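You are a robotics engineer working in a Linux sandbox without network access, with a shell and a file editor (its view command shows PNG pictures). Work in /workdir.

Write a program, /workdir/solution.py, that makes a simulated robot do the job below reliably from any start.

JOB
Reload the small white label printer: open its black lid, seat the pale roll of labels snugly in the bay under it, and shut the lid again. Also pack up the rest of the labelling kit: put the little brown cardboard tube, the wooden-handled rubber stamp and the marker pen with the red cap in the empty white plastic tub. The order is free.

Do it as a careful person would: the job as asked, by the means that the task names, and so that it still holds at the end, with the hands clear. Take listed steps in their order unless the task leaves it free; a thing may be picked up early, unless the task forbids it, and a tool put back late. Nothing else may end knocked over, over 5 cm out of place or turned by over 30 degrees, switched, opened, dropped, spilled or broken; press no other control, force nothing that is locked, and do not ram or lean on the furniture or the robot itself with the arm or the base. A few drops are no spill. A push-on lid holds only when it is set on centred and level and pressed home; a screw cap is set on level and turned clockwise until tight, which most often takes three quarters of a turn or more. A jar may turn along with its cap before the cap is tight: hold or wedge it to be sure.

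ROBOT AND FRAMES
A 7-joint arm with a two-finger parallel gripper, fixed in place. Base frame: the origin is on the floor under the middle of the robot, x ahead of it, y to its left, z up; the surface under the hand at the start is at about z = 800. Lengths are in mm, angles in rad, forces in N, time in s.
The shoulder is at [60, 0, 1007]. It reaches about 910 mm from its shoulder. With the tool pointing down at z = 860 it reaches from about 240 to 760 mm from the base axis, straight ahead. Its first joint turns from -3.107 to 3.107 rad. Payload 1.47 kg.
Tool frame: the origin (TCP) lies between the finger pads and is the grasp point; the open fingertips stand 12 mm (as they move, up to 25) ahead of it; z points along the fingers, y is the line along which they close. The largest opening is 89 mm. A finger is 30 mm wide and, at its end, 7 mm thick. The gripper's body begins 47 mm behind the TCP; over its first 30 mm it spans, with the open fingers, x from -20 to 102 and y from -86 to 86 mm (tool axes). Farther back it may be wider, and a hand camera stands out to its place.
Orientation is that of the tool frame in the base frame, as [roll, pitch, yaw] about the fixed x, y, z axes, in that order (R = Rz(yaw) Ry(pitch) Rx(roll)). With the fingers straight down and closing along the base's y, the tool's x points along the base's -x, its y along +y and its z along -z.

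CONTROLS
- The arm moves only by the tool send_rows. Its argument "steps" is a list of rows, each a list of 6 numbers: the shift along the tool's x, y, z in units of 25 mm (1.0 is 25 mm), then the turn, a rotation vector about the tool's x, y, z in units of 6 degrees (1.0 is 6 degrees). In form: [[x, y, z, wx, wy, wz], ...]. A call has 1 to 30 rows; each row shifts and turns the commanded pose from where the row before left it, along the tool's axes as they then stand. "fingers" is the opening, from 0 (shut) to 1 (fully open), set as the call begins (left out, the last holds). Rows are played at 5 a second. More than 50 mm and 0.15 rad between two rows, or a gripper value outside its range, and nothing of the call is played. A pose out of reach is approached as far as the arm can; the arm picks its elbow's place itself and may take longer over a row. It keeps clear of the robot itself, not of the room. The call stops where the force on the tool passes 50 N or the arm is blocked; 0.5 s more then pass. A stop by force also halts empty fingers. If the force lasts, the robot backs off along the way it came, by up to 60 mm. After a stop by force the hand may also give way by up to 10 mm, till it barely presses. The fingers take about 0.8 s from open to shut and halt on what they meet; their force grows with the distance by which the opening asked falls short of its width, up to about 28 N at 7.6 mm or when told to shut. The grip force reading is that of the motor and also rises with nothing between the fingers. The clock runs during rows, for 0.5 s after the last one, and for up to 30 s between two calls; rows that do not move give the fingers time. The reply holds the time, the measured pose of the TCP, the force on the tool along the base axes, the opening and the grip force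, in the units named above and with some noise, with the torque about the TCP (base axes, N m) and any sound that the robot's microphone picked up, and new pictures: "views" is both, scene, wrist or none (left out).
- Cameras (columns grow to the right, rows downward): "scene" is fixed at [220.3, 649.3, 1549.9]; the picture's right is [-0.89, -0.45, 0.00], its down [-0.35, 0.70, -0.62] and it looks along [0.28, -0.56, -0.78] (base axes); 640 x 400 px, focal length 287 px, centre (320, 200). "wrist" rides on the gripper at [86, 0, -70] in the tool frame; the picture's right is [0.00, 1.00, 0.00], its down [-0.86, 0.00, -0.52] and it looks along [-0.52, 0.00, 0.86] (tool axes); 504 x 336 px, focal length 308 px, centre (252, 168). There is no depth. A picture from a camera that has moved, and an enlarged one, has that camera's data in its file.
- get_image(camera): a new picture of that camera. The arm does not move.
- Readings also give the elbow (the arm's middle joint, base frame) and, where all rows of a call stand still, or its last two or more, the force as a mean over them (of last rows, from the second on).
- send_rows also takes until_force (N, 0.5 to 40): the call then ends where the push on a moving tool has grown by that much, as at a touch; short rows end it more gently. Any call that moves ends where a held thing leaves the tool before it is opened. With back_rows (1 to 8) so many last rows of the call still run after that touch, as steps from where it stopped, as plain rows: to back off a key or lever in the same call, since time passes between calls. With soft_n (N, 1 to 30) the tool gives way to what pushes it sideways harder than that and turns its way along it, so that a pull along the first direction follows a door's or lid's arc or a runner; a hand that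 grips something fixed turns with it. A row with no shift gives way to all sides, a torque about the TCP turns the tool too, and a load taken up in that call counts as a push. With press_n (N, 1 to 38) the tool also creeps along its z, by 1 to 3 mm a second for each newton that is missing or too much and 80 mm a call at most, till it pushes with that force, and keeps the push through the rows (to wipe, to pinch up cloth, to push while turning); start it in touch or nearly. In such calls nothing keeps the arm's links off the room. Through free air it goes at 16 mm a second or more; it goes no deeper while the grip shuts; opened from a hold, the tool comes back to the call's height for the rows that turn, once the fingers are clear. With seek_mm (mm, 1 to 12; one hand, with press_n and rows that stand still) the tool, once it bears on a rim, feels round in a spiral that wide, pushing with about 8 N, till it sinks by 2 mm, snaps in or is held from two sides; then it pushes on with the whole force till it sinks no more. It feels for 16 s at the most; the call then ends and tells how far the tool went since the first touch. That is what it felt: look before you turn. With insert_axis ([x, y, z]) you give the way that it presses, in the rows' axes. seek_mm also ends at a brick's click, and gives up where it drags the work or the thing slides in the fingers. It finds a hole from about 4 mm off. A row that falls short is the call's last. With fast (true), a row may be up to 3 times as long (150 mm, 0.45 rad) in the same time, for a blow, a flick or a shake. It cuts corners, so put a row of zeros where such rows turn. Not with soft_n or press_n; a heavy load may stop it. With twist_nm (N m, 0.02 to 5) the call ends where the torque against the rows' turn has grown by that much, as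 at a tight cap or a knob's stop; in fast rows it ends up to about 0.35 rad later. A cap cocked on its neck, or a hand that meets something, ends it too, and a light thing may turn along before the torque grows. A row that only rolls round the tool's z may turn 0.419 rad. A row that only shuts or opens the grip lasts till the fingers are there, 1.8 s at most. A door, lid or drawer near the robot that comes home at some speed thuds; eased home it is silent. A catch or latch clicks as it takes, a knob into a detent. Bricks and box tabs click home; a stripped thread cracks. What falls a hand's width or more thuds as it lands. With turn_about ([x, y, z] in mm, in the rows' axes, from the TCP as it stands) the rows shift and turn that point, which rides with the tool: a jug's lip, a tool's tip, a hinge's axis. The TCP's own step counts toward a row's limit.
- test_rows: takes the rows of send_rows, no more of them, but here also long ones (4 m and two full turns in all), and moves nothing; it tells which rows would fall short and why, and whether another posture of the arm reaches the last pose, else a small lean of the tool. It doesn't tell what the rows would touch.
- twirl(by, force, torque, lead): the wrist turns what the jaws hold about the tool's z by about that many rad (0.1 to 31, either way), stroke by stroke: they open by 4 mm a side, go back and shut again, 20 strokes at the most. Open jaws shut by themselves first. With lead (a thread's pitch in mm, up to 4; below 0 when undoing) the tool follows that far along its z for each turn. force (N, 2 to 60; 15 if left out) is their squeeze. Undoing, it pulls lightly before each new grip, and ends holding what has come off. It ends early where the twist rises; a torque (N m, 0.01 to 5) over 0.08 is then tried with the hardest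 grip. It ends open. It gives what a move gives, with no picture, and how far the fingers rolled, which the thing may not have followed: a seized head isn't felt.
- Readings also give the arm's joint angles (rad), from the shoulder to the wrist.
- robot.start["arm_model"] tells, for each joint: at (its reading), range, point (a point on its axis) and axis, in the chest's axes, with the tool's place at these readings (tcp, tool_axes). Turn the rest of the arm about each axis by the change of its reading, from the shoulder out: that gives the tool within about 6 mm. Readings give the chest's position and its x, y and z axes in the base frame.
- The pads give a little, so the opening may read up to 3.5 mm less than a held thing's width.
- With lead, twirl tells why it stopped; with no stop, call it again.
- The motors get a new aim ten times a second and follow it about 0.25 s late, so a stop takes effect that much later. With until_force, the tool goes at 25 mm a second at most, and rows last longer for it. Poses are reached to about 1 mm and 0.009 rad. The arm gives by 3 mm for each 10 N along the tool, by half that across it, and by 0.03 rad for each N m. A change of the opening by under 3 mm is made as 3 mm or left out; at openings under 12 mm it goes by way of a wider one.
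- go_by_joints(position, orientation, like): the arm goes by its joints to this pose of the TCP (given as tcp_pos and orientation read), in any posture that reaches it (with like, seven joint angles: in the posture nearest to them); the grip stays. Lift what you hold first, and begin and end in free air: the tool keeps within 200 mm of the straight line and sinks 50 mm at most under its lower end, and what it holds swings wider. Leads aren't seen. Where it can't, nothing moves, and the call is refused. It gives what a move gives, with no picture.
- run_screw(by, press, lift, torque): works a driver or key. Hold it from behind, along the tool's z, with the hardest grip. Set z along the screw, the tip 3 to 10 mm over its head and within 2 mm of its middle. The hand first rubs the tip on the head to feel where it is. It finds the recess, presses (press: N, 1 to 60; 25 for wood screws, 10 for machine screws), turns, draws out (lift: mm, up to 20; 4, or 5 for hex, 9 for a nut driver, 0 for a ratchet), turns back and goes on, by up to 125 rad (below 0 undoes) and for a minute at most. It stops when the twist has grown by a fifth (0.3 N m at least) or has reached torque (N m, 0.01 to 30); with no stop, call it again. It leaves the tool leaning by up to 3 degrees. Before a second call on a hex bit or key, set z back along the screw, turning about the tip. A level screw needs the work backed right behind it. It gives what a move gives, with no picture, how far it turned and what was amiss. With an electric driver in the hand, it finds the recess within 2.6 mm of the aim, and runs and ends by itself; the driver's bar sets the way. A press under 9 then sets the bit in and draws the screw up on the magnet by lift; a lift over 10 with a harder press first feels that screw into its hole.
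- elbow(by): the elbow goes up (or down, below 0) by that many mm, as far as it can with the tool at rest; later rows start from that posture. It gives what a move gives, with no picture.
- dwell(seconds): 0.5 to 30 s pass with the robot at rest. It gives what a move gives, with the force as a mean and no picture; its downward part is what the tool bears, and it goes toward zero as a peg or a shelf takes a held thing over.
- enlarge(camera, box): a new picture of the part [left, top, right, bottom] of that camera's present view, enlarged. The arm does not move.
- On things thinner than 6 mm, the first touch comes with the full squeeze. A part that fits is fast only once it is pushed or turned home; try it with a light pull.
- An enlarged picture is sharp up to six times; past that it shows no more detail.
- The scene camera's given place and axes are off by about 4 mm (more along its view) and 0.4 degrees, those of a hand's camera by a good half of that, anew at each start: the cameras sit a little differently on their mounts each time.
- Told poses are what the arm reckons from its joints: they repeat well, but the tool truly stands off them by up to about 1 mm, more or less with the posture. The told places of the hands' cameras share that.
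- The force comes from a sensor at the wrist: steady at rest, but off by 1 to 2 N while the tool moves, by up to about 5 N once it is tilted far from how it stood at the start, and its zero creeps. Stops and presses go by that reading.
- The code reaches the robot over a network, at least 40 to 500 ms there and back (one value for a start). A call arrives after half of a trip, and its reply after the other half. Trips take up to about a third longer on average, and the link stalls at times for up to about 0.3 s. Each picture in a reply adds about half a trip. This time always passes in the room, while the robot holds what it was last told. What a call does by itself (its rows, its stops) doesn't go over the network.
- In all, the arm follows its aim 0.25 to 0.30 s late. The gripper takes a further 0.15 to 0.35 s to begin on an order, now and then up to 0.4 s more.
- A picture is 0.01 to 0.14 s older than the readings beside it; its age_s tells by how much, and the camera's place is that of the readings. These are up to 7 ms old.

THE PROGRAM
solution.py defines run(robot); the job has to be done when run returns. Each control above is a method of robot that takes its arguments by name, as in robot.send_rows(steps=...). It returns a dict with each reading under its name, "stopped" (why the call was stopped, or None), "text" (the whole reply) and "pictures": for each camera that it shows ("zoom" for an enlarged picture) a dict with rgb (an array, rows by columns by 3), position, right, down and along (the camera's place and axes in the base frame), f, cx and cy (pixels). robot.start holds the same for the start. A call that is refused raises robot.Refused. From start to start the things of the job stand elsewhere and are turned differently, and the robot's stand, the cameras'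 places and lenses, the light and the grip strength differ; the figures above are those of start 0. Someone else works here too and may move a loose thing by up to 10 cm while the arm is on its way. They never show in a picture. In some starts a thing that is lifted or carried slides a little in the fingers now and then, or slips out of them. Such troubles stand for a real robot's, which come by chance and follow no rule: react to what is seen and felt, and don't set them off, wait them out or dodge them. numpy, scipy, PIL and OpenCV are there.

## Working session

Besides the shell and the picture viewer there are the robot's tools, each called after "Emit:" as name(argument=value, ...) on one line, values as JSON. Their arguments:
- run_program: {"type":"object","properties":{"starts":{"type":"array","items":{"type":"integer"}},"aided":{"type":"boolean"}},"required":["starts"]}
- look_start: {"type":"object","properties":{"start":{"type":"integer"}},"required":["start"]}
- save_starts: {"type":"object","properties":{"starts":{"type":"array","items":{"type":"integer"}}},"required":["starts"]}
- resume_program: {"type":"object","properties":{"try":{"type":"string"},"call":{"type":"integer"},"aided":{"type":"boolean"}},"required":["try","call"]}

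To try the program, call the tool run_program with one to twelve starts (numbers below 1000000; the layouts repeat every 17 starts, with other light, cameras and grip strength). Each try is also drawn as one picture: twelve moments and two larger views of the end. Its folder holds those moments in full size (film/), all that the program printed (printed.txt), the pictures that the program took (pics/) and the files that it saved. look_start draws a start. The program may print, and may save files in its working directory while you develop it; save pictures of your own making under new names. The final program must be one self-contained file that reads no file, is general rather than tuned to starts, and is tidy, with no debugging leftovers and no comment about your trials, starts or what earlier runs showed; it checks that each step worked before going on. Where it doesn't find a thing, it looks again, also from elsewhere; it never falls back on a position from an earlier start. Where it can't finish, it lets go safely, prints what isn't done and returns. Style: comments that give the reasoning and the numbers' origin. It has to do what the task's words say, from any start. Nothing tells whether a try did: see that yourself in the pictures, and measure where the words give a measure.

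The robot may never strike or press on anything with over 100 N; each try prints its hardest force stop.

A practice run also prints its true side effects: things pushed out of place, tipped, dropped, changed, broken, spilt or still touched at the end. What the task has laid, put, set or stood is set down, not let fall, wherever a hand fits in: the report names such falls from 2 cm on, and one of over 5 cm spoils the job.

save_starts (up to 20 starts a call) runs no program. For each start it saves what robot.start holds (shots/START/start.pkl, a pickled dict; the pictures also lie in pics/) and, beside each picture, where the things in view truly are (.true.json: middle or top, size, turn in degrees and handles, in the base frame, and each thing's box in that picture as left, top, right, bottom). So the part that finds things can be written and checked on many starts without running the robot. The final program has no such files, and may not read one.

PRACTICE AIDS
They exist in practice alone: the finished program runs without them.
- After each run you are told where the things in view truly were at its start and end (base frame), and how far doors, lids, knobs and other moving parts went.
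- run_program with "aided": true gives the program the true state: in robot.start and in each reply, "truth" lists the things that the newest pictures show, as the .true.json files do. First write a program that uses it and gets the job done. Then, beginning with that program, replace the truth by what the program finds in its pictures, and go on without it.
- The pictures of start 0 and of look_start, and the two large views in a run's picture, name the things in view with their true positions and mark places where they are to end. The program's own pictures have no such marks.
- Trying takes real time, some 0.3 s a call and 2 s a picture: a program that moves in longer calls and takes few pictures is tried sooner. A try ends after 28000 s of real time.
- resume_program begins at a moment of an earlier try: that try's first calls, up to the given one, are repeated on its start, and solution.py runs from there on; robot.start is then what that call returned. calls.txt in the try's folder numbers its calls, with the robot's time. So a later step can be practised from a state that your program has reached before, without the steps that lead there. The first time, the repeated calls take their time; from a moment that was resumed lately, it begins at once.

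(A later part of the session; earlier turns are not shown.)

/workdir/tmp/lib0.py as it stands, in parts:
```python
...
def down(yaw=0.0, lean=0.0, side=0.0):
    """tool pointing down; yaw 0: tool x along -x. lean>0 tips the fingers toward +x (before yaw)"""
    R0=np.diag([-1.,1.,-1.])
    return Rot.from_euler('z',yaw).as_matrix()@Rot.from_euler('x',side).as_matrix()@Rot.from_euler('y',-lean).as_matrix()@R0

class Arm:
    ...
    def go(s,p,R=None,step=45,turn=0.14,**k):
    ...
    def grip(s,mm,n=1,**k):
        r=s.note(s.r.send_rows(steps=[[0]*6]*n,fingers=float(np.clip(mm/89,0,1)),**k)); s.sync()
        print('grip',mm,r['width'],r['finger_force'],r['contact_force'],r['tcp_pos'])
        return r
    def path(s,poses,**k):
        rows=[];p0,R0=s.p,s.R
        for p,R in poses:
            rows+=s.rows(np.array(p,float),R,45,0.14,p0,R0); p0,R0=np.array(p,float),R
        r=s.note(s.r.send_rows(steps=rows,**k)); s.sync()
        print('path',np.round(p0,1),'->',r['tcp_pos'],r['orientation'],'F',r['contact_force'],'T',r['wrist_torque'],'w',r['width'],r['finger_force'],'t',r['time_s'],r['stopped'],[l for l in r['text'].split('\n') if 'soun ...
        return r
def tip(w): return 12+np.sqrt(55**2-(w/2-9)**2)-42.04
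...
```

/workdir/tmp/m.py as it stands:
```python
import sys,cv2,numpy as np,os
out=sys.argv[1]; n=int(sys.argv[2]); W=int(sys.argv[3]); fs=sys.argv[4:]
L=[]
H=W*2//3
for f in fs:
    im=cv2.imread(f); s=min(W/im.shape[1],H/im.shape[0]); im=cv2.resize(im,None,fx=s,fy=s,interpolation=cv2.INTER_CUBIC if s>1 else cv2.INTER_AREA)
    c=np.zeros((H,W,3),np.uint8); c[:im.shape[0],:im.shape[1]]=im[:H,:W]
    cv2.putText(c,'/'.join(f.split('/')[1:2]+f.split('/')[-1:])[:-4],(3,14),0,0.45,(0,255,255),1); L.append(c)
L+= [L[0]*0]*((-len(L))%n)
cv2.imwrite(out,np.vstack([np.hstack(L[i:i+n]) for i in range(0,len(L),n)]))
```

Emit:
run_program(starts=[0], aided=true)

```text
start 0: the program ran to its end; ended at 27 s after 25 calls; force stops 0; side effects: none; picture: runs/004_start0/film.png
truly, at the start (base frame, mm): label roll lid middle [436.0, -33.0, 876.0], turned to -0.0 degrees (shut 0.0, open 105.0); label roll middle [321.0, 138.0, 824.0], turned -111.0 degrees; spent roll core middle [541.0, -11.0, 806.0], turned 85.0 degrees; empty white tub middle [691.0, -128.0, 830.0], turned 86.0 degrees; rubber stamp middle [528.0, 367.0, 839.0], turned 121.0 degrees; marker pen middle [422.0, 123.0, 809.0], turned 88.0 degrees; label printer middle [386.0, -29.0, 836.0], turned -94.0 degrees; lime middle [667.0, 182.0, 828.0], turned -146.0 degrees; lime middle [675.0, 234.0, 831.0], turned 97.0 degrees; lime middle [704.0, 200.0, 853.0], turned -53.0 degrees; lime middle [708.0, 151.0, 856.0], turned -173.0 degrees; lime middle [675.0, 124.0, 829.0], turned 169.0 degrees; avocado middle [671.0, 353.0, 835.0], turned -11.0 degrees; lime tub middle [700.0, 180.0, 835.0], turned 89.0 degrees; water mister trigger middle [423.0, 609.0, 980.0], turned to -0.0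 degrees (shut 0.0, open 20.0)
truly, at the end (base frame, mm): label roll lid middle [448.0, -33.0, 903.0], turned to 38.7 degrees (shut 0.0, open 105.0); label roll middle [321.0, 138.0, 824.0], turned -111.0 degrees; spent roll core middle [541.0, -11.0, 806.0], turned 85.0 degrees; empty white tub middle [691.0, -128.0, 830.0], turned 86.0 degrees; rubber stamp middle [528.0, 367.0, 839.0], turned 121.0 degrees; marker pen middle [422.0, 123.0, 809.0], turned 88.0 degrees; label printer middle [389.0, -29.0, 836.0], turned -94.0 degrees; avocado middle [524.0, -319.0, 953.0], turned 118.0 degrees; lime middle [675.0, 124.0, 829.0], turned 169.0 degrees; avocado middle [583.0, -337.0, 955.0], turned 97.0 degrees; lime middle [708.0, 151.0, 856.0], turned -173.0 degrees; deep enamel bowl middle [609.0, -322.0, 898.0], turned 86.0 degrees; lime middle [667.0, 182.0, 828.0], turned -146.0 degrees; dark cucumber middle [786.0, -86.0, 885.0], turned 146.0 degrees; dark cucumber middle [791.0, -138.0, 897.0], turned 178.0 degrees; lime tub middle [700.0, 180.0, 835.0], turned 89.0 degrees
truly, parts that move: label roll lid turns from 0 (shut) to 105 (open) degrees: -0 at the start, -0 to 39.1 on the way, 38.7 at the end; water mister trigger turns from 0 (shut) to 20 (open) degrees: -0 at the start, -0 to -0 on the way, -0 at the end
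. ] -> [422.0, -31.9, 936.0] [-3.14, -0.157, 3.075] F [0.1, -0.7, -0.3] T [0.12, 0.02, -0.05] w 32.0 28.1 t 17.2 None []
24 23.3
path [423.7 -32.1 937.9] -> [423.7, -31.9, 937.8] [-3.14, -0.187, 3.077] F [2.3, -1.4, -1.7] T [-0.02, -0.03, 0.05] w 32.0 27.8 t 18.0 None []
26 25.0
path [425.9 -32.3 939.8] -> [425.5, -32.7, 939.9] [3.141, -0.229, 3.068] F [1.3, -1.5, -1.9] T [0.1, 0.1, 0.03] w 32.0 27.7 t 18.9 None []
28 27.2
path [428.2 -32.4 941.6] -> [428.4, -32.1, 941.7] [3.142, -0.264, 3.073] F [0.5, -1.3, -2.7] T [0.0, 0.13, 0.09] w 32.0 27.8 t 19.8 None []
30 29.3
path [430.5 -32.6 943.3] -> [430.4, -32.4, 942.8] [-3.142, -0.293, 3.074] F [1.7, 0.2, -1.9] T [-0.04, 0.04, -0.02] w 32.0 28.1 t 20.6 None []
32 30.7
path [433.  -32.7 944.9] -> [432.6, -32.5, 944.7] [3.14, -0.333, 3.072] F [1.6, 0.7, -2.0] T [0.01, 0.04, -0.08] w 32.0 27.6 t 21.4 None []
34 32.9
path [435.4 -32.9 946.4] -> [435.6, -33.4, 946.6] [-3.141, -0.369, 3.068] F [1.8, 1.1, -2.1] T [0.1, 0.05, -0.14] w 32.0 27.9 t 22.4 None []
36 35.2
path [437.9 -33.1 947.9] -> [438.4, -33.4, 948.0] [-3.14, -0.4, 3.072] F [1.7, 0.5, -2.1] T [0.13, 0.04, -0.13] w 32.0 28.0 t 23.4 None []
38 37.1
path [440.5 -33.3 949.2] -> [440.8, -33.1, 949.6] [-3.14, -0.433, 3.072] F [2.7, -1.1, -1.4] T [-0.17, -0.04, 0.08] w 32.0 27.5 t 24.2 None []
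40 39.1
time_s: 24.2
tcp_pos: [440.8, -33.1, 949.6]
orientation: [-3.14, -0.433, 3.072]
contact_force: [2.7, -1.1, -1.4]
wrist_torque: [-0.17, -0.04, 0.08]
width: 32.0
finger_force: 27.5
joint angles: [1.838, -0.291, -1.81, 1.96, -0.223, 1.555, -2.939]
elbow: [133.9, -79.0, 1284.1]
joints allow a turn about the tool's z of: [6.109, -1.047]
chest position: [0.2, 0.2, 1006.9]
chest axes: [[1.0, 0.0, -0.0001], [0.0, 1.0, 0.0], [0.0001, 0.0, 1.0]]
grip 55 55.2 0.1 [0.3, -0.5, -0.2] [440.4, -32.2, 949.6]
{'name': 'label roll lid', 'centre': [448.0, -33.0, 903.0], 'handles': [[433.0, -32.0, 928.0]], 'moves': 'turns', 'axis': [0.06, 1.0, 0.0], 'pivot': [480.0, -35.0, 875.0], 'now': 38.7, 'shut_open': [0.0, 105.0]}
go [461.3 -33.5 995. ] -> [461.0, -34.3, 995.1] [-3.138, -0.431, 3.073] F [0.5, -0.4, -0.1] w 55.2 0.1 t 27.2 None
{'name': 'label roll lid', 'centre': [448.0, -33.0, 903.0], 'handles': [[433.0, -32.0, 928.0]], 'moves': 'turns', 'axis': [0.06, 1.0, 0.0], 'pivot': [480.0, -35.0, 875.0], 'now': 38.7, 'shut_open': [0.0, 105.0]} {'name': 'label printer', 'centre': [389.0, -29.0, 836.0], 'size': [78.0, 184.0, 72.0], 'yaw': -94.0, 'tilt': 0, 'foot_top_z': [800.0, 872.0]}
```

```bash
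cd /workdir; head -c 3000 runs/004_start0/printed.txt; python3 tmp/m.py tmp/a.png 3 600 $(ls runs/004_start0/pics/*wrist.png | tail -5) runs/004_start0/film/$(ls runs/004_start0/film | tail -1); ls runs/004_start0/film
```

```text
go [386.2 -29.5 965.6] -> [385.6, -29.6, 965.6] [3.138, 0.262, 3.075] F [-0.1, 0.2, -0.1] w 50.0 0.0 t 2.0 None
go [401.7 -30.6 907.7] -> [401.9, -31.3, 907.9] [-3.14, 0.258, 3.066] F [0.1, 0.2, 0.3] w 50.0 0.1 t 5.2 None
grip 0 32.0 28.0 [0.4, 1.2, 0.2] [401.9, -30.9, 908.1]
path [402.9 -30.6 910.3] -> [403.1, -30.4, 909.3] [-3.138, 0.227, 3.075] F [-0.3, -0.5, -2.4] T [-0.16, 0.08, -0.07] w 32.0 28.2 t 8.2 None []
2 0.7
path [404.1 -30.7 912.9] -> [405.1, -31.5, 914.0] [-3.138, 0.199, 3.068] F [2.7, 1.0, -1.3] T [-0.14, -0.04, 0.01] w 32.0 27.5 t 9.0 None []
4 4.4
path [405.5 -30.8 915.5] -> [405.5, -30.8, 915.1] [3.142, 0.159, 3.075] F [2.7, -0.8, -0.3] T [-0.19, -0.08, -0.05] w 32.0 28.1 t 9.8 None []
6 5.3
path [407.  -30.9 918. ] -> [405.7, -30.4, 917.5] [3.14, 0.117, 3.072] F [2.1, -0.3, -1.6] T [-0.27, 0.02, 0.1] w 32.0 27.8 t 10.6 None []
8 7.1
path [408.5 -31.  920.5] -> [408.0, -30.4, 920.6] [3.138, 0.084, 3.073] F [-3.2, 0.5, 0.5] T [-0.08, 0.17, -0.02] w 32.0 27.9 t 11.5 None []
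10 9.7
path [410.1 -31.1 922.9] -> [410.6, -30.9, 923.5] [3.141, 0.054, 3.067] F [-2.0, 0.3, -0.1] T [0.15, 0.07, 0.04] w 32.0 28.3 t 12.3 None []
12 12.0
path [411.8 -31.3 925.2] -> [412.1, -31.3, 925.7] [3.138, 0.023, 3.069] F [-0.3, 2.7, 0.6] T [0.07, 0.01, -0.23] w 32.0 28.0 t 13.1 None []
14 13.8
path [413.6 -31.4 927.5] -> [413.9, -31.2, 927.9] [-3.14, -0.019, 3.075] F [-1.6, 1.8, 1.8] T [0.16, -0.01, -0.13] w 32.0 28.4 t 13.9 None []
16 15.5
path [415.5 -31.5 929.7] -> [415.2, -31.4, 929.1] [3.141, -0.052, 3.075] F [-1.6, 2.3, 1.7] T [-0.04, 0.02, -0.04] w 32.0 27.4 t 14.7 None []
18 17.0
path [417.4 -31.7 931.9] -> [417.5, -32.0, 931.4] [-3.141, -0.093, 3.07] F [-0.5, 1.2, -1.0] T [0.0, 0.17, -0.02] w 32.0 27.8 t 15.6 None []
20 19.0
path [419.4 -31.8 934. ] -> [419.5, -32.7, 933.6] [-3.142, -0.122, 3.065] F [0.6, 0.8, -1.9] T [0.0, 0.07, -0.07] w 32.0 27.8 t 16.4 None []
22 20.9
path [421.5 -31.9 936. ] -> [422.0, -31.9, 936.0] [-3.14, -0.157, 3.075] F [0.1, -0.7, -0.3] T [0.12, 0.02, -0.05] w 32.0 28.1 t 17.2 None []
24 23.3
path [423.7 -32.1 937.9] -> [423.7, -31.9, 937.8] [-3.14, -0.187, 3.077] F [2.3, -1.4, -1.7] T [-0.02, -0.03, 0.05] w 32.0 27.8 t 18.0 None []
26 25.0
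path [425.9 -32.3 939.8] -> [425.5, -32.7, 939.9] [3.141, -0.229, 3.068] F [1.3, -1.5, -1.9] T [0.1, 0.1, 0.03] w 32.0 27.7 t 18.9 None []
28 27.2
path [428.2 -32.4 941.6] -> [428.4, -32.1, 941.7] [3.142, -0.264, 3.073] F [0.5, -1.3, -2.7] T [0.0, 0.13, 0.09] w 32.0 27.8 t 19.8 None []
30 29.3
path [430.5 -32.6 943.3] -> [430.4, -32.4, 942.8] [-3.142, -0.293, 3.074] F [1.7, 0.2, -1.9] T [-0.04, 0.04, -0.02] w 32.0 28.1 t 20.6 None []
32 30.7
path [433.  -32.7 944.9] -> [432.6, -32.5, 944.7] [3.14, -0.333, 3.072] F [1.6, 0.7, -2.0] T [0.01, 0.04, -0.08] w 32.0 27.6 t 21.4 None []
34 32.9
path [435.4 -32.9 946.4] -> [435.6, -33.4, 946.6] [-3.141, -0.369, 3.068] F [1.8, 1.1, -2.1] T [0.1, 0.05, -0.14] w 32.0 27.9 t 22.4 None []
36 35.2
path [437.9 -33.1 947.9] -> [438.4, -33.4, 948.000_0s.png
01_5s.png
02_7s.png
03_7s.png
04_12s.png
05_18s.png
06_23s.png
07_24s.png
08_26s.png
09_26s.png
10_27s.png
11_27s.png
```

View /workdir/tmp/a.png

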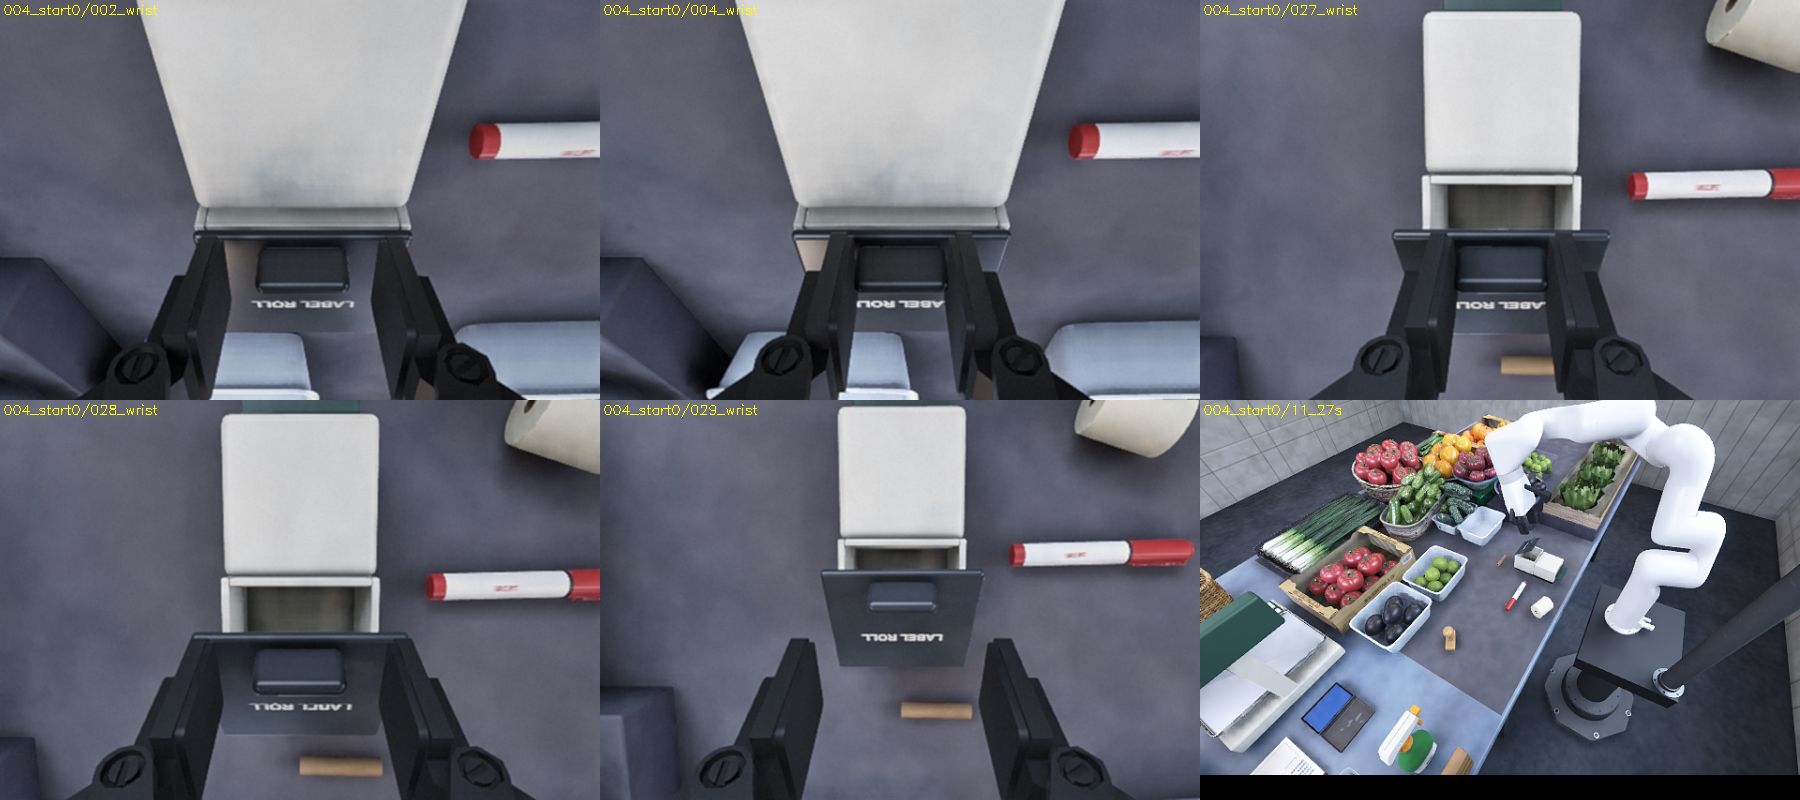

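View /workdir/runs/004_start0/film.png

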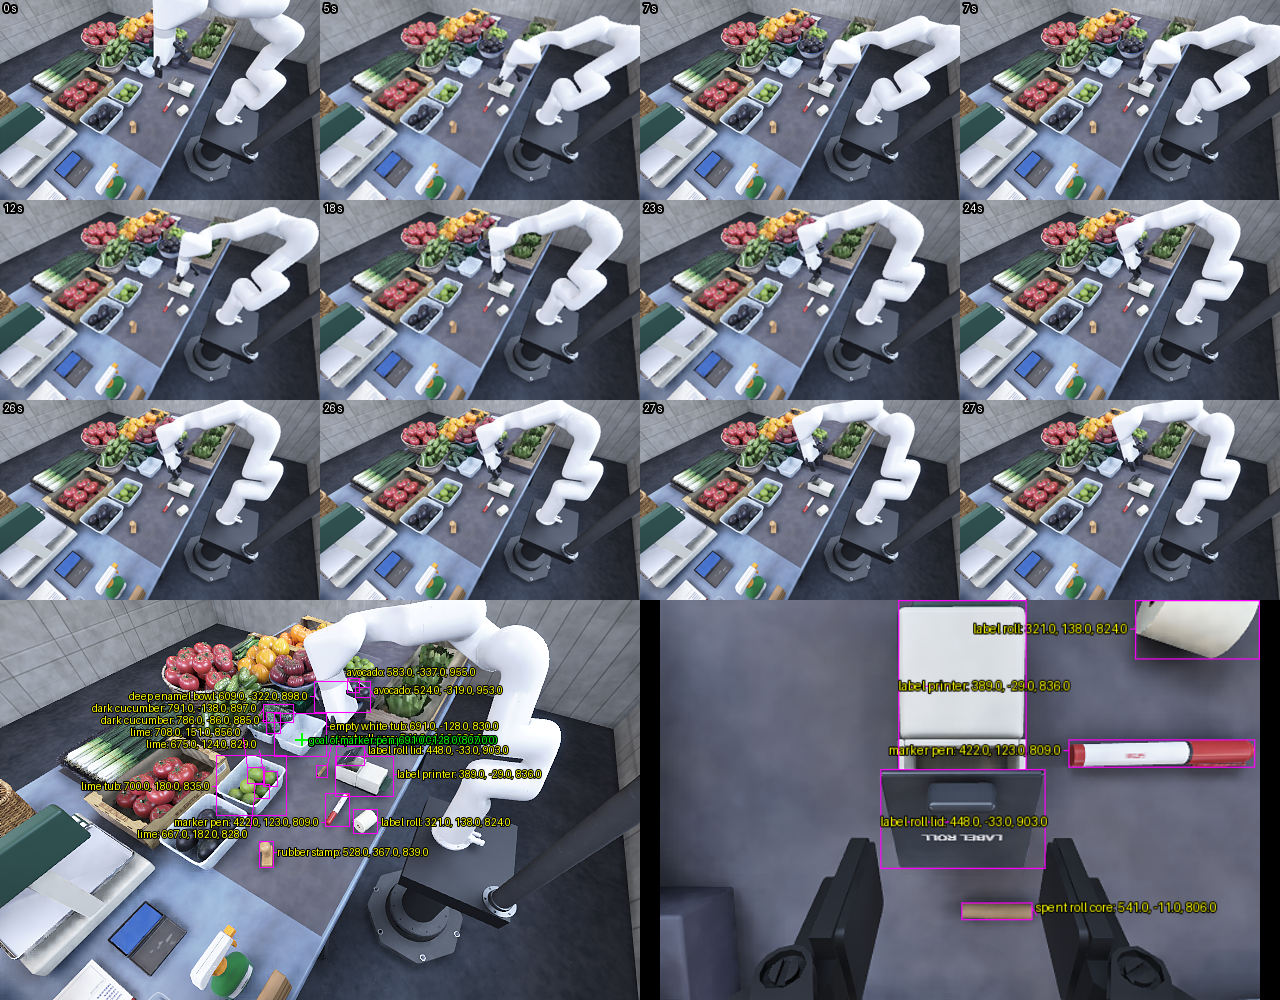

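```bash
cd /workdir; cat tmp/lib0.py > solution.py; cat >> solution.py <<'E'

def run(robot):
    a=Arm(robot)
    lid=a.truth['label roll lid']
    h=np.array(lid['handles'][0]); ax=np.array(lid['axis']); yaw=np.arctan2(-ax[0],ax[1]); pv=np.array(lid['pivot'])
    e=np.array([np.cos(yaw),np.sin(yaw),0]); n=np.array([-e[1],e[0],0])
    R=down(yaw,np.radians(15))
    g=h+Z*(-3)-R[:,2]*tip(32)
    a.go(g-R[:,2]*60,R,fingers=50/89)
    a.go(g,R,until_force=8)
    a.grip(0)
    def at(d):
        Q=Rot.from_rotvec(n*np.radians(d)).as_matrix()
        return pv+Q@(g-pv),Q@R
    r=a.path([at(d) for d in range(3,61,3)],views='wrist')
    print(a.truth['label roll lid'])
    a.grip(55,n=4)
    a.go(a.p-a.R[:,2]*40)
    R=down(yaw)
    a.go(pv-e*75+Z*130,R,fingers=0,views='wrist')
    pv=np.array(a.truth['label roll lid']['pivot'])
    a.go(pv-e*75+Z*(55+25),R,views='wrist')
    for x in (-40,-30,-20,-15,-10,-5,0,3):
        a.go(pv+e*x+Z*(55+25),R,step=5,views='wrist')
        print(x,a.truth['label roll lid'])
    a.go(pv-e*30+Z*(55+25),R)
    a.go(pv-e*30+Z*130,R,fingers=1,views='wrist')
    a.go(pv+e*30+Z*120,R,views='wrist')
    robot.enlarge(camera='wrist',box=[152,0,352,170])
    a.go(pv+e*20+Z*140,down(yaw,-0.3),views='wrist')
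    robot.enlarge(camera='wrist',box=[152,40,352,210])
    a.go(pv-e*40+Z*130,down(yaw-1.57),views='wrist')
    a.go(pv-e*40-n*50+Z*120,down(yaw-1.57),views='wrist')
    robot.enlarge(camera='wrist',box=[152,0,352,170])
    print(a.truth)
E
```

```text
(no output)
```

Emit:
run_program(starts=[6], aided=true)

```text
start 6: the program ran to its end; ended at 37 s after 25 calls; force stops 0; side effects: none; picture: runs/005_start6/film.png
truly, at the start (base frame, mm): label roll lid middle [458.0, 125.0, 876.0], turned to -0.0 degrees (shut 0.0, open 105.0); label roll middle [330.0, 291.0, 824.0], turned -62.0 degrees; label roll bay top [462.0, 125.0, 814.0], turned -83.0 degrees; spent roll core middle [519.0, 289.0, 806.0], turned -108.0 degrees; empty white tub middle [727.0, 78.0, 830.0], turned 97.0 degrees; rubber stamp middle [271.0, 420.0, 839.0], turned 163.0 degrees; marker pen middle [488.0, 364.0, 809.0], turned 16.0 degrees; avocado middle [598.0, -140.0, 953.0], turned 129.0 degrees; lettuce middle [462.0, -251.0, 920.0], turned 97.0 degrees; avocado middle [624.0, -88.0, 942.0], turned -131.0 degrees; avocado middle [665.0, -83.0, 977.0], turned 87.0 degrees; avocado middle [660.0, -147.0, 955.0], turned 108.0 degrees; avocado middle [627.0, -142.0, 905.0], turned -71.0 degrees; label printer middle [410.0, 119.0, 836.0], turned -83.0 degrees; avocado middle [672.0, -61.0, 921.0], turned 119.0 degrees; avocado middle [704.0, -89.0, 958.0], turned 88.0 degrees
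truly, at the end (base frame, mm): label roll lid middle [517.0, 130.0, 916.0], turned to 104.9 degrees (shut 0.0, open 105.0); label roll middle [330.0, 291.0, 824.0], turned -62.0 degrees; label roll bay top [466.0, 125.0, 814.0], turned -84.0 degrees; spent roll core middle [519.0, 289.0, 806.0], turned -108.0 degrees; empty white tub middle [727.0, 78.0, 830.0], turned 97.0 degrees; rubber stamp middle [271.0, 420.0, 839.0], turned 163.0 degrees; marker pen middle [488.0, 364.0, 809.0], turned 16.0 degrees; label printer middle [413.0, 119.0, 836.0], turned -84.0 degrees; avocado middle [707.0, -38.0, 955.0], turned 98.0 degrees; avocado middle [704.0, -89.0, 958.0], turned 88.0 degrees; lime middle [665.0, 323.0, 829.0], turned 180.0 degrees; deep enamel bowl middle [683.0, -127.0, 898.0], turned 97.0 degrees; lime middle [692.0, 355.0, 856.0], turned -162.0 degrees; dark cucumber middle [813.0, 137.0, 885.0], turned 156.0 degrees; lime middle [646.0, 379.0, 828.0], turned -135.0 degrees; dark cucumber middle [828.0, 87.0, 897.0], turned -171.0 degrees
truly, parts that move: label roll lid turns from 0 (shut) to 105 (open) degrees: -0 at the start, -0 to 105 on the way, 104.9 at the end
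[472.4, 125.6, 1005.3] [3.14, -0.004, -3.026] F [-0.2, 0.0, -0.3] w 88.6 0.0 t 30.0 None
go [531.8 132.6 995. ] -> [532.2, 133.5, 994.6] [-3.14, -0.009, -3.016] F [-0.1, 0.7, 0.1] w 88.6 0.1 t 31.2 None
go [ 521.9  131.4 1015. ] -> [521.7, 130.8, 1015.5] [-3.141, -0.292, -3.023] F [0.0, -0.3, -0.1] w 88.6 0.1 t 32.9 None
go [ 462.3  124.2 1005. ] -> [492.5, 126.7, 1010.1] [-3.079, -0.152, 2.508] F [0.1, 0.1, 0.1] w 88.6 0.0 t 35.2 None
go [468.3  74.6 995. ] -> [492.5, 126.4, 1010.0] [-3.079, -0.155, 2.508] F [0.3, 0.1, -0.3] w 88.6 0.0 t 36.2 None
{'label roll lid': {'name': 'label roll lid', 'centre': [517.0, 130.0, 916.0], 'handles': [[534.0, 132.0, 940.0]], 'moves': 'turns', 'axis': [-0.11, 0.99, 0.0], 'pivot': [505.0, 129.0, 875.0], 'now': 104.9, 'shut_open': [0.0, 105.0]}, 'label roll': {'name': 'label roll', 'centre': [330.0, 291.0, 824.0], 'size': [57.0, 48.0, 48.0], 'yaw': -62.0, 'tilt': 0, 'foot_top_z': [800.0, 848.0]}, 'label roll bay': {'name': 'label roll bay', 'top': [466.0, 125.0, 814.0], 'size': [68.0, 68.0], 'yaw': -84.0}, 'spent roll core': {'name': 'spent roll core', 'centre': [519.0, 289.0, 806.0], 'size': [57.0, 12.0, 12.0], 'yaw': -108.0, 'tilt': 0, 'foot_top_z': [800.0, 812.0]}, 'empty white tub': {'name': 'empty white tub', 'centre': [727.0, 78.0, 830.0], 'size': [177.0, 129.0, 60.0], 'yaw': 97.0, 'tilt': 0, 'foot_top_z': [800.0, 860.0]}, 'rubber stamp': {'name': 'rubber stamp', 'centre': [271.0, 420.0, 839.0], 'size': [62.0, 32.0, 78.0], 'yaw': 163.0, 'tilt': 0, 'foot_top_z': [800.0, 878.0], 'handles': [[271.0, 420.0, 861.0]]}, 'marker pen': {'name': 'marker pen', 'centre': [488.0, 364.0, 809.0], 'size': [135.0, 20.0, 18.0], 'yaw': 16.0, 'tilt': 0, 'foot_top_z': [800.0, 818.0]}, 'avocado': {'name': 'avocado', 'centre': [660.0, -147.0, 955.0], 'size':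 [71.0, 59.0, 65.0], 'yaw': 108.0, 'tilt': 123, 'foot_top_z': [913.0, 998.0]}, 'lettuce': {'name': 'lettuce', 'centre': [462.0, -251.0, 920.0], 'size': [162.0, 185.0, 114.0], 'yaw': 97.0, 'tilt': 0, 'foot_top_z': [863.0, 977.0]}, 'label printer': {'name': 'label printer', 'centre': [413.0, 119.0, 836.0], 'size': [78.0, 184.0, 72.0], 'yaw': -84.0, 'tilt': 0, 'foot_top_z': [800.0, 872.0]}, 'lime': {'name': 'lime', 'centre': [665.0, 323.0, 829.0], 'size': [50.0, 48.0, 54.0], 'yaw': 180.0, 'tilt': 34, 'foot_top_z': [790.0, 869.0]}, 'dark cucumber': {'name': 'dark cucumber', 'centre': [813.0, 137.0, 885.0], 'size': [87.0, 37.0, 35.0], 'yaw': 156.0, 'tilt': 21, 'foot_top_z': [852.0, 918.0]}}
```

```bash
cd /workdir; cut -c1-230 runs/005_start6/printed.txt | sed "s/'name': 'label roll lid', //; s/'moves': 'turns', //" | head -32; python3 tmp/m.py tmp/a.png 3 600 $(ls runs/005_start6/pics/*.png | tail -9)
```

```text
go [409.3 118.4 965.6] -> [409.7, 118.2, 965.4] [3.14, 0.26, -3.021] F [0.3, -0.1, 0.3] w 50.0 0.0 t 2.0 None
go [424.7 120.2 907.7] -> [424.6, 120.7, 908.6] [3.14, 0.266, -3.019] F [0.2, -0.3, 0.5] w 50.0 0.1 t 5.0 None
grip 0 32.0 26.7 [-0.4, 1.2, 0.5] [424.1, 121.5, 908.1]
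path [491.  128.3 958. ] -> [491.6, 127.8, 958.4] [-3.138, -0.788, -3.026] F [-0.2, -0.7, -0.3] T [0.04, 0.06, 0.02] w 32.0 26.7 t 11.3 None []
{'centre': [482.0, 126.0, 913.0], 'handles': [[477.0, 126.0, 942.0]], 'axis': [-0.12, 0.99, 0.0], 'pivot': [502.0, 129.0, 875.0], 'now': 59.9, 'shut_open': [0.0, 105.0]}
grip 55 55.1 0.1 [0.0, 0.0, -0.4] [491.6, 127.7, 958.4]
go [519.8 131.  986.6] -> [520.0, 131.9, 986.4] [-3.138, -0.789, -3.021] F [0.2, 0.2, -0.9] w 55.1 0.0 t 14.2 None
go [ 426.5  121.  1005. ] -> [426.7, 121.0, 1005.2] [3.138, 0.003, -3.025] F [0.3, 0.3, 0.7] w 0.0 21.2 t 16.1 None
go [427.5 120.  955. ] -> [427.0, 118.9, 954.6] [3.14, -0.002, -3.023] F [0.4, 0.0, 0.3] w 0.0 21.7 t 17.2 None
go [462.3 124.2 955. ] -> [463.5, 124.8, 954.8] [3.14, -0.002, -3.023] F [0.0, -0.1, -0.1] w 0.0 20.9 t 19.6 None
-40 {'centre': [491.0, 127.0, 916.0], 'handles': [[494.0, 128.0, 946.0]], 'axis': [-0.12, 0.99, 0.0], 'pivot': [502.0, 129.0, 875.0], 'now': 73.7, 'shut_open': [0.0, 105.0]}
go [472.2 125.4 955. ] -> [471.3, 125.5, 955.7] [-3.138, 0.005, -3.016] F [-0.1, -0.2, 0.2] w 0.0 21.3 t 20.8 None
-30 {'centre': [496.0, 128.0, 917.0], 'handles': [[502.0, 129.0, 947.0]], 'axis': [-0.12, 0.99, 0.0], 'pivot': [502.0, 129.0, 875.0], 'now': 80.0, 'shut_open': [0.0, 105.0]}
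go [482.1 126.6 955. ] -> [482.6, 126.6, 954.9] [3.14, -0.003, -3.026] F [-0.2, -0.2, 0.1] w 0.0 21.1 t 22.1 None
-20 {'centre': [502.0, 129.0, 918.0], 'handles': [[512.0, 130.0, 946.0]], 'axis': [-0.12, 0.99, 0.0], 'pivot': [502.0, 129.0, 875.0], 'now': 88.2, 'shut_open': [0.0, 105.0]}
go [487.1 127.2 955. ] -> [486.7, 126.7, 955.0] [3.14, -0.003, -3.017] F [-0.4, -0.2, 0.2] w 0.0 21.0 t 23.1 None
-15 {'centre': [505.0, 129.0, 918.0], 'handles': [[516.0, 130.0, 945.0]], 'axis': [-0.12, 0.99, 0.0], 'pivot': [502.0, 129.0, 875.0], 'now': 91.8, 'shut_open': [0.0, 105.0]}
go [492.1 127.8 955. ] -> [492.2, 127.6, 955.0] [-3.138, 0.004, -3.018] F [0.1, -0.2, 0.1] w 0.0 21.1 t 24.3 None
-10 {'centre': [509.0, 130.0, 917.0], 'handles': [[523.0, 131.0, 943.0]], 'axis': [-0.12, 0.99, 0.0], 'pivot': [502.0, 129.0, 875.0], 'now': 97.6, 'shut_open': [0.0, 105.0]}
go [497.  128.4 955. ] -> [497.0, 128.9, 955.0] [3.141, -0.004, -3.026] F [-0.3, -0.1, 0.4] w 0.0 21.2 t 25.3 None
-5 {'centre': [512.0, 130.0, 917.0], 'handles': [[529.0, 132.0, 941.0]], 'axis': [-0.12, 0.99, 0.0], 'pivot': [502.0, 129.0, 875.0], 'now': 102.3, 'shut_open': [0.0, 105.0]}
go [502. 129. 955.] -> [500.5, 129.0, 954.8] [3.141, -0.007, -3.018] F [-4.4, -0.7, 1.1] w 0.0 21.2 t 26.4 None
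0 {'centre': [515.0, 130.0, 916.0], 'handles': [[533.0, 132.0, 940.0]], 'axis': [-0.12, 0.99, 0.0], 'pivot': [503.0, 129.0, 875.0], 'now': 105.0, 'shut_open': [0.0, 105.0]}
go [505.  129.4 955. ] -> [505.2, 129.0, 955.7] [-3.142, 0.004, -3.02] F [-4.1, -0.7, 2.2] w 0.0 21.1 t 27.4 None
3 {'centre': [519.0, 130.0, 916.0], 'handles': [[538.0, 132.0, 939.0]], 'axis': [-0.11, 0.99, 0.0], 'pivot': [506.0, 129.0, 875.0], 'now': 105.0, 'shut_open': [0.0, 105.0]}
go [472.2 125.4 955. ] -> [473.4, 125.5, 954.0] [-3.14, 0.01, -3.02] F [0.4, -0.3, -0.5] w 0.0 21.1 t 28.4 None
go [ 472.2  125.4 1005. ] -> [472.4, 125.6, 1005.3] [3.14, -0.004, -3.026] F [-0.2, 0.0, -0.3] w 88.6 0.0 t 30.0 None
go [531.8 132.6 995. ] -> [532.2, 133.5, 994.6] [-3.14, -0.009, -3.016] F [-0.1, 0.7, 0.1] w 88.6 0.1 t 31.2 None
go [ 521.9  131.4 1015. ] -> [521.7, 130.8, 1015.5] [-3.141, -0.292, -3.023] F [0.0, -0.3, -0.1] w 88.6 0.1 t 32.9 None
go [ 462.3  124.2 1005. ] -> [492.5, 126.7, 1010.1] [-3.079, -0.152, 2.508] F [0.1, 0.1, 0.1] w 88.6 0.0 t 35.2 None
go [468.3  74.6 995. ] -> [492.5, 126.4, 1010.0] [-3.079, -0.155, 2.508] F [0.3, 0.1, -0.3] w 88.6 0.0 t 36.2 None
{'label roll lid': {'centre': [517.0, 130.0, 916.0], 'handles': [[534.0, 132.0, 940.0]], 'axis': [-0.11, 0.99, 0.0], 'pivot': [505.0, 129.0, 875.0], 'now': 104.9, 'shut_open': [0.0, 105.
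```

View /workdir/tmp/a.png

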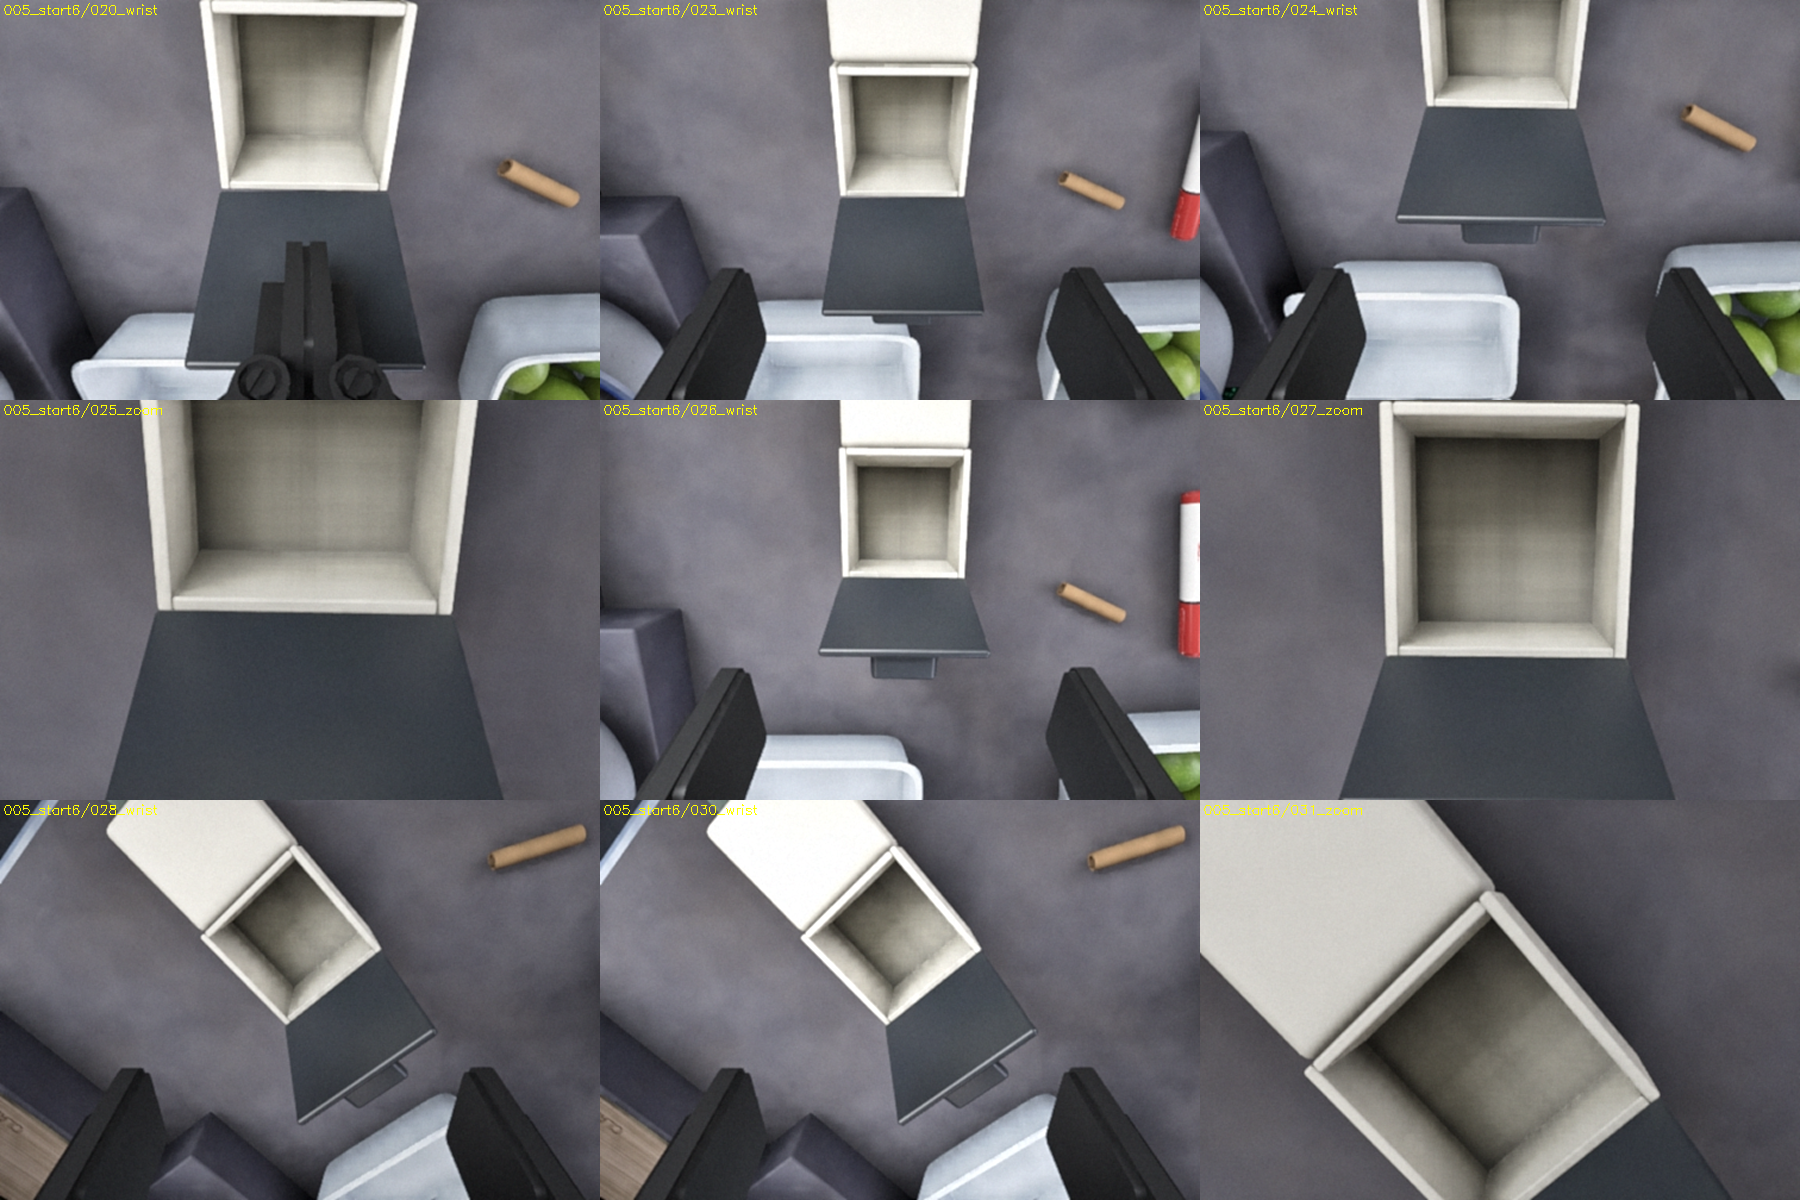

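```bash
cd /workdir; cat > tmp/lib1.py <<'E'
import numpy as np, cv2, json, pickle
from scipy.spatial.transform import Rotation as Rot
Z=np.array([0,0,1.])
def tip(w): return 12+np.sqrt(55**2-(w/2-9)**2)-42.04
def hd(a): return np.array([np.cos(a),np.sin(a),0.])
def wrap(a): return (a+np.pi)%(2*np.pi)-np.pi
def axes(psi,lean=(0,0,0)):
    return Rot.from_rotvec(np.cross(-Z,np.array(lean,float))).as_matrix()@Rot.from_euler('z',psi).as_matrix()@np.diag([1.,-1,-1])
def split(R):
    z=R[:,2]; h=np.array([z[0],z[1],0]); s=np.linalg.norm(h)
    lean=h/s*np.arctan2(s,-z[2]) if s>1e-9 else h
    x=Rot.from_rotvec(-np.cross(-Z,lean)).apply(R[:,0])
    return np.arctan2(x[1],x[0]),lean
class Arm:
    def __init__(s, robot):
        s.r=robot; s.truth={}
        st=robot.start; p=st['tcp_pos']
        s.psi=np.arctan2(p[1],p[0]-60)-st['joint angles'][6]
        s.note(st)
    def note(s,r):
        s.last=r
        for t in r.get('truth',[]): s.truth[t['name']]=t
        s.p=np.array(r['tcp_pos'],float); s.R=Rot.from_euler('xyz',r['orientation']).as_matrix()
        psi,s.lean=split(s.R); s.psi+=wrap(psi-s.psi)
        return r
    def path(s,poses,step=45,quiet=False,**k):
        rows=[];p0,a0,l0=s.p,s.psi,s.lean;Rc=s.R;pc=s.p
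        for p,a,l in poses:
            p=np.array(p,float);l=np.array(l,float)
            n=max(1,int(np.ceil(max(np.linalg.norm(p-p0)/step,np.hypot(a-a0,np.linalg.norm(l-l0))/0.135))))
            for i in range(1,n+1):
                t=i/n; pn=p0+(p-p0)*t; Rn=axes(a0+(a-a0)*t,l0+(l-l0)*t)
                rows.append(([float(x) for x in np.r_[Rc.T@(pn-pc)/25,np.degrees(Rot.from_matrix(Rc.T@Rn).as_rotvec())/6]],a0+(a-a0)*t))
                pc,Rc=pn,Rn
            p0,a0,l0=p,a,l
        for i in range(0,len(rows),20):
            kk=dict(k)
            if i+20<len(rows): kk.pop('views',None)
            r=s.note(s.r.send_rows(steps=[x[0] for x in rows[i:i+20]],**kk))
            if r['stopped']: break
        if not quiet: print('go',np.round(p0,1),'err',np.round(s.p-p0,1),round(s.psi-a0,3),'F',r['contact_force'],'w',r['width'],r['finger_force'],'t',r['time_s'],r['stopped'],np.round(r['joint angles'],1))
        return r
    def go(s,p,psi=None,lean=(0,0,0),**k):
        return s.path([(p,s.psi if psi is None else psi,lean)],**k)
    def grip(s,mm,n=1,**k):
        r=s.note(s.r.send_rows(steps=[[0]*6]*n,fingers=float(np.clip(mm/89,0,1)),**k))
        print('grip',mm,r['width'],r['finger_force'],r['contact_force'],r['tcp_pos'])
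        return r
def frame(a):
    lid=a.truth['label roll lid']
    ax=np.array(lid['axis']); yaw=np.arctan2(-ax[0],ax[1]); pv=np.array(lid['pivot'])
    return pv,yaw,hd(yaw),hd(yaw+np.pi/2)
def open_lid(a):
    pv,yaw,e,n=frame(a)
    a.go(pv-e*70+Z*200,yaw,views='wrist')
    l0=np.radians(18)
    R=axes(yaw,e*l0)
    g=pv-e*70+Z*10-R[:,2]*tip(32)
    a.go(g-R[:,2]*50,yaw,e*l0,fingers=50/89,views='wrist')
    a.go(g,yaw,e*l0,until_force=8)
    a.grip(0,views='wrist')
    a.path([(pv+Rot.from_rotvec(n*d).apply(g-pv),yaw,e*(l0-d)) for d in np.radians(np.arange(3,55,3))],views='wrist')
    print(a.truth['label roll lid'])
    a.grip(55,n=4)
    a.go(a.p-a.R[:,2]*30,yaw,a.lean)
    a.go(pv-e*80+Z*130,yaw,fingers=0,views='wrist')
    pv,yaw,e,n=frame(a)
    a.go(pv-e*80+Z*80,yaw)
    a.go(pv-e*2+Z*80,yaw,step=5,views='wrist')
    print(a.truth['label roll lid'])
    a.go(pv-e*30+Z*80,yaw)
    a.go(pv-e*30+Z*140,yaw,views='wrist')
def zoom_on(robot,cam,P,size):
    d=P-cam['position']; z=d@cam['along']; u=cam['cx']+cam['f']*(d@cam['right'])/z; v=cam['cy']+cam['f']*(d@cam['down'])/z; h=size/2*cam['f']/z
    try: return robot.enlarge(camera='scene',box=[int(max(0,u-h*1.3)),int(max(0,v-h)),int(min(640,u+h*1.3)),int(min(400,v+h))])
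    except robot.Refused as ex: print(ex)
E
cat tmp/lib1.py > solution.py; cat >> solution.py <<'E'

def run(robot):
    a=Arm(robot)
    cam=robot.start['pictures']['scene']
    a.go([450,200,1100],0.3)
    for i in range(6):
        for sgn in (1,-1):
            r=robot.send_rows(steps=[[0,0.6*sgn,0,0,0,0]])
        print(r['tcp_pos'],r['orientation'])
    a.note(r)
    open_lid(a)
    for psi0 in (0,np.pi/2):
        for w in (52,48,44,40,34,26,16,4):
            pv,yaw,e,n=frame(a)
            c=np.array(a.truth['label roll bay']['top']) if 'label roll bay' in a.truth else pv-e*39
            c[2]=875+tip(w)+8
            if w==52: a.go(c+Z*90,yaw+psi0,fingers=w/89,quiet=True)
            a.go(c,yaw+psi0,fingers=w/89,quiet=True)
            a.grip(w,n=2)
            r=a.go(c-Z*60,yaw+psi0,step=3,until_force=4,views='wrist',quiet=True)
            print(psi0,w,r['width'],'tip z',round(a.p[2]-tip(r['width']),1),r['contact_force'],r['stopped'],a.truth['label roll lid']['now'],a.truth['label roll lid']['pivot'])
            if w==48: zoom_on(robot,cam,a.p+Z*20,220)
            a.go(c,yaw+psi0,quiet=True)
        a.go(c+Z*100,yaw+psi0,quiet=True)
    P=cam['position']+cam['along']*450
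    az=np.arctan2(cam['along'][1],cam['along'][0])
    for psi,w in ((az,89),(az,48),(az,12),(az+np.pi/2,12)):
        a.go(P,psi,hd(az)*-0.6,fingers=w/89); a.grip(w,n=4)
        zoom_on(robot,cam,a.p-a.R[:,2]*60,220)
E
```

```text
(no output)
```

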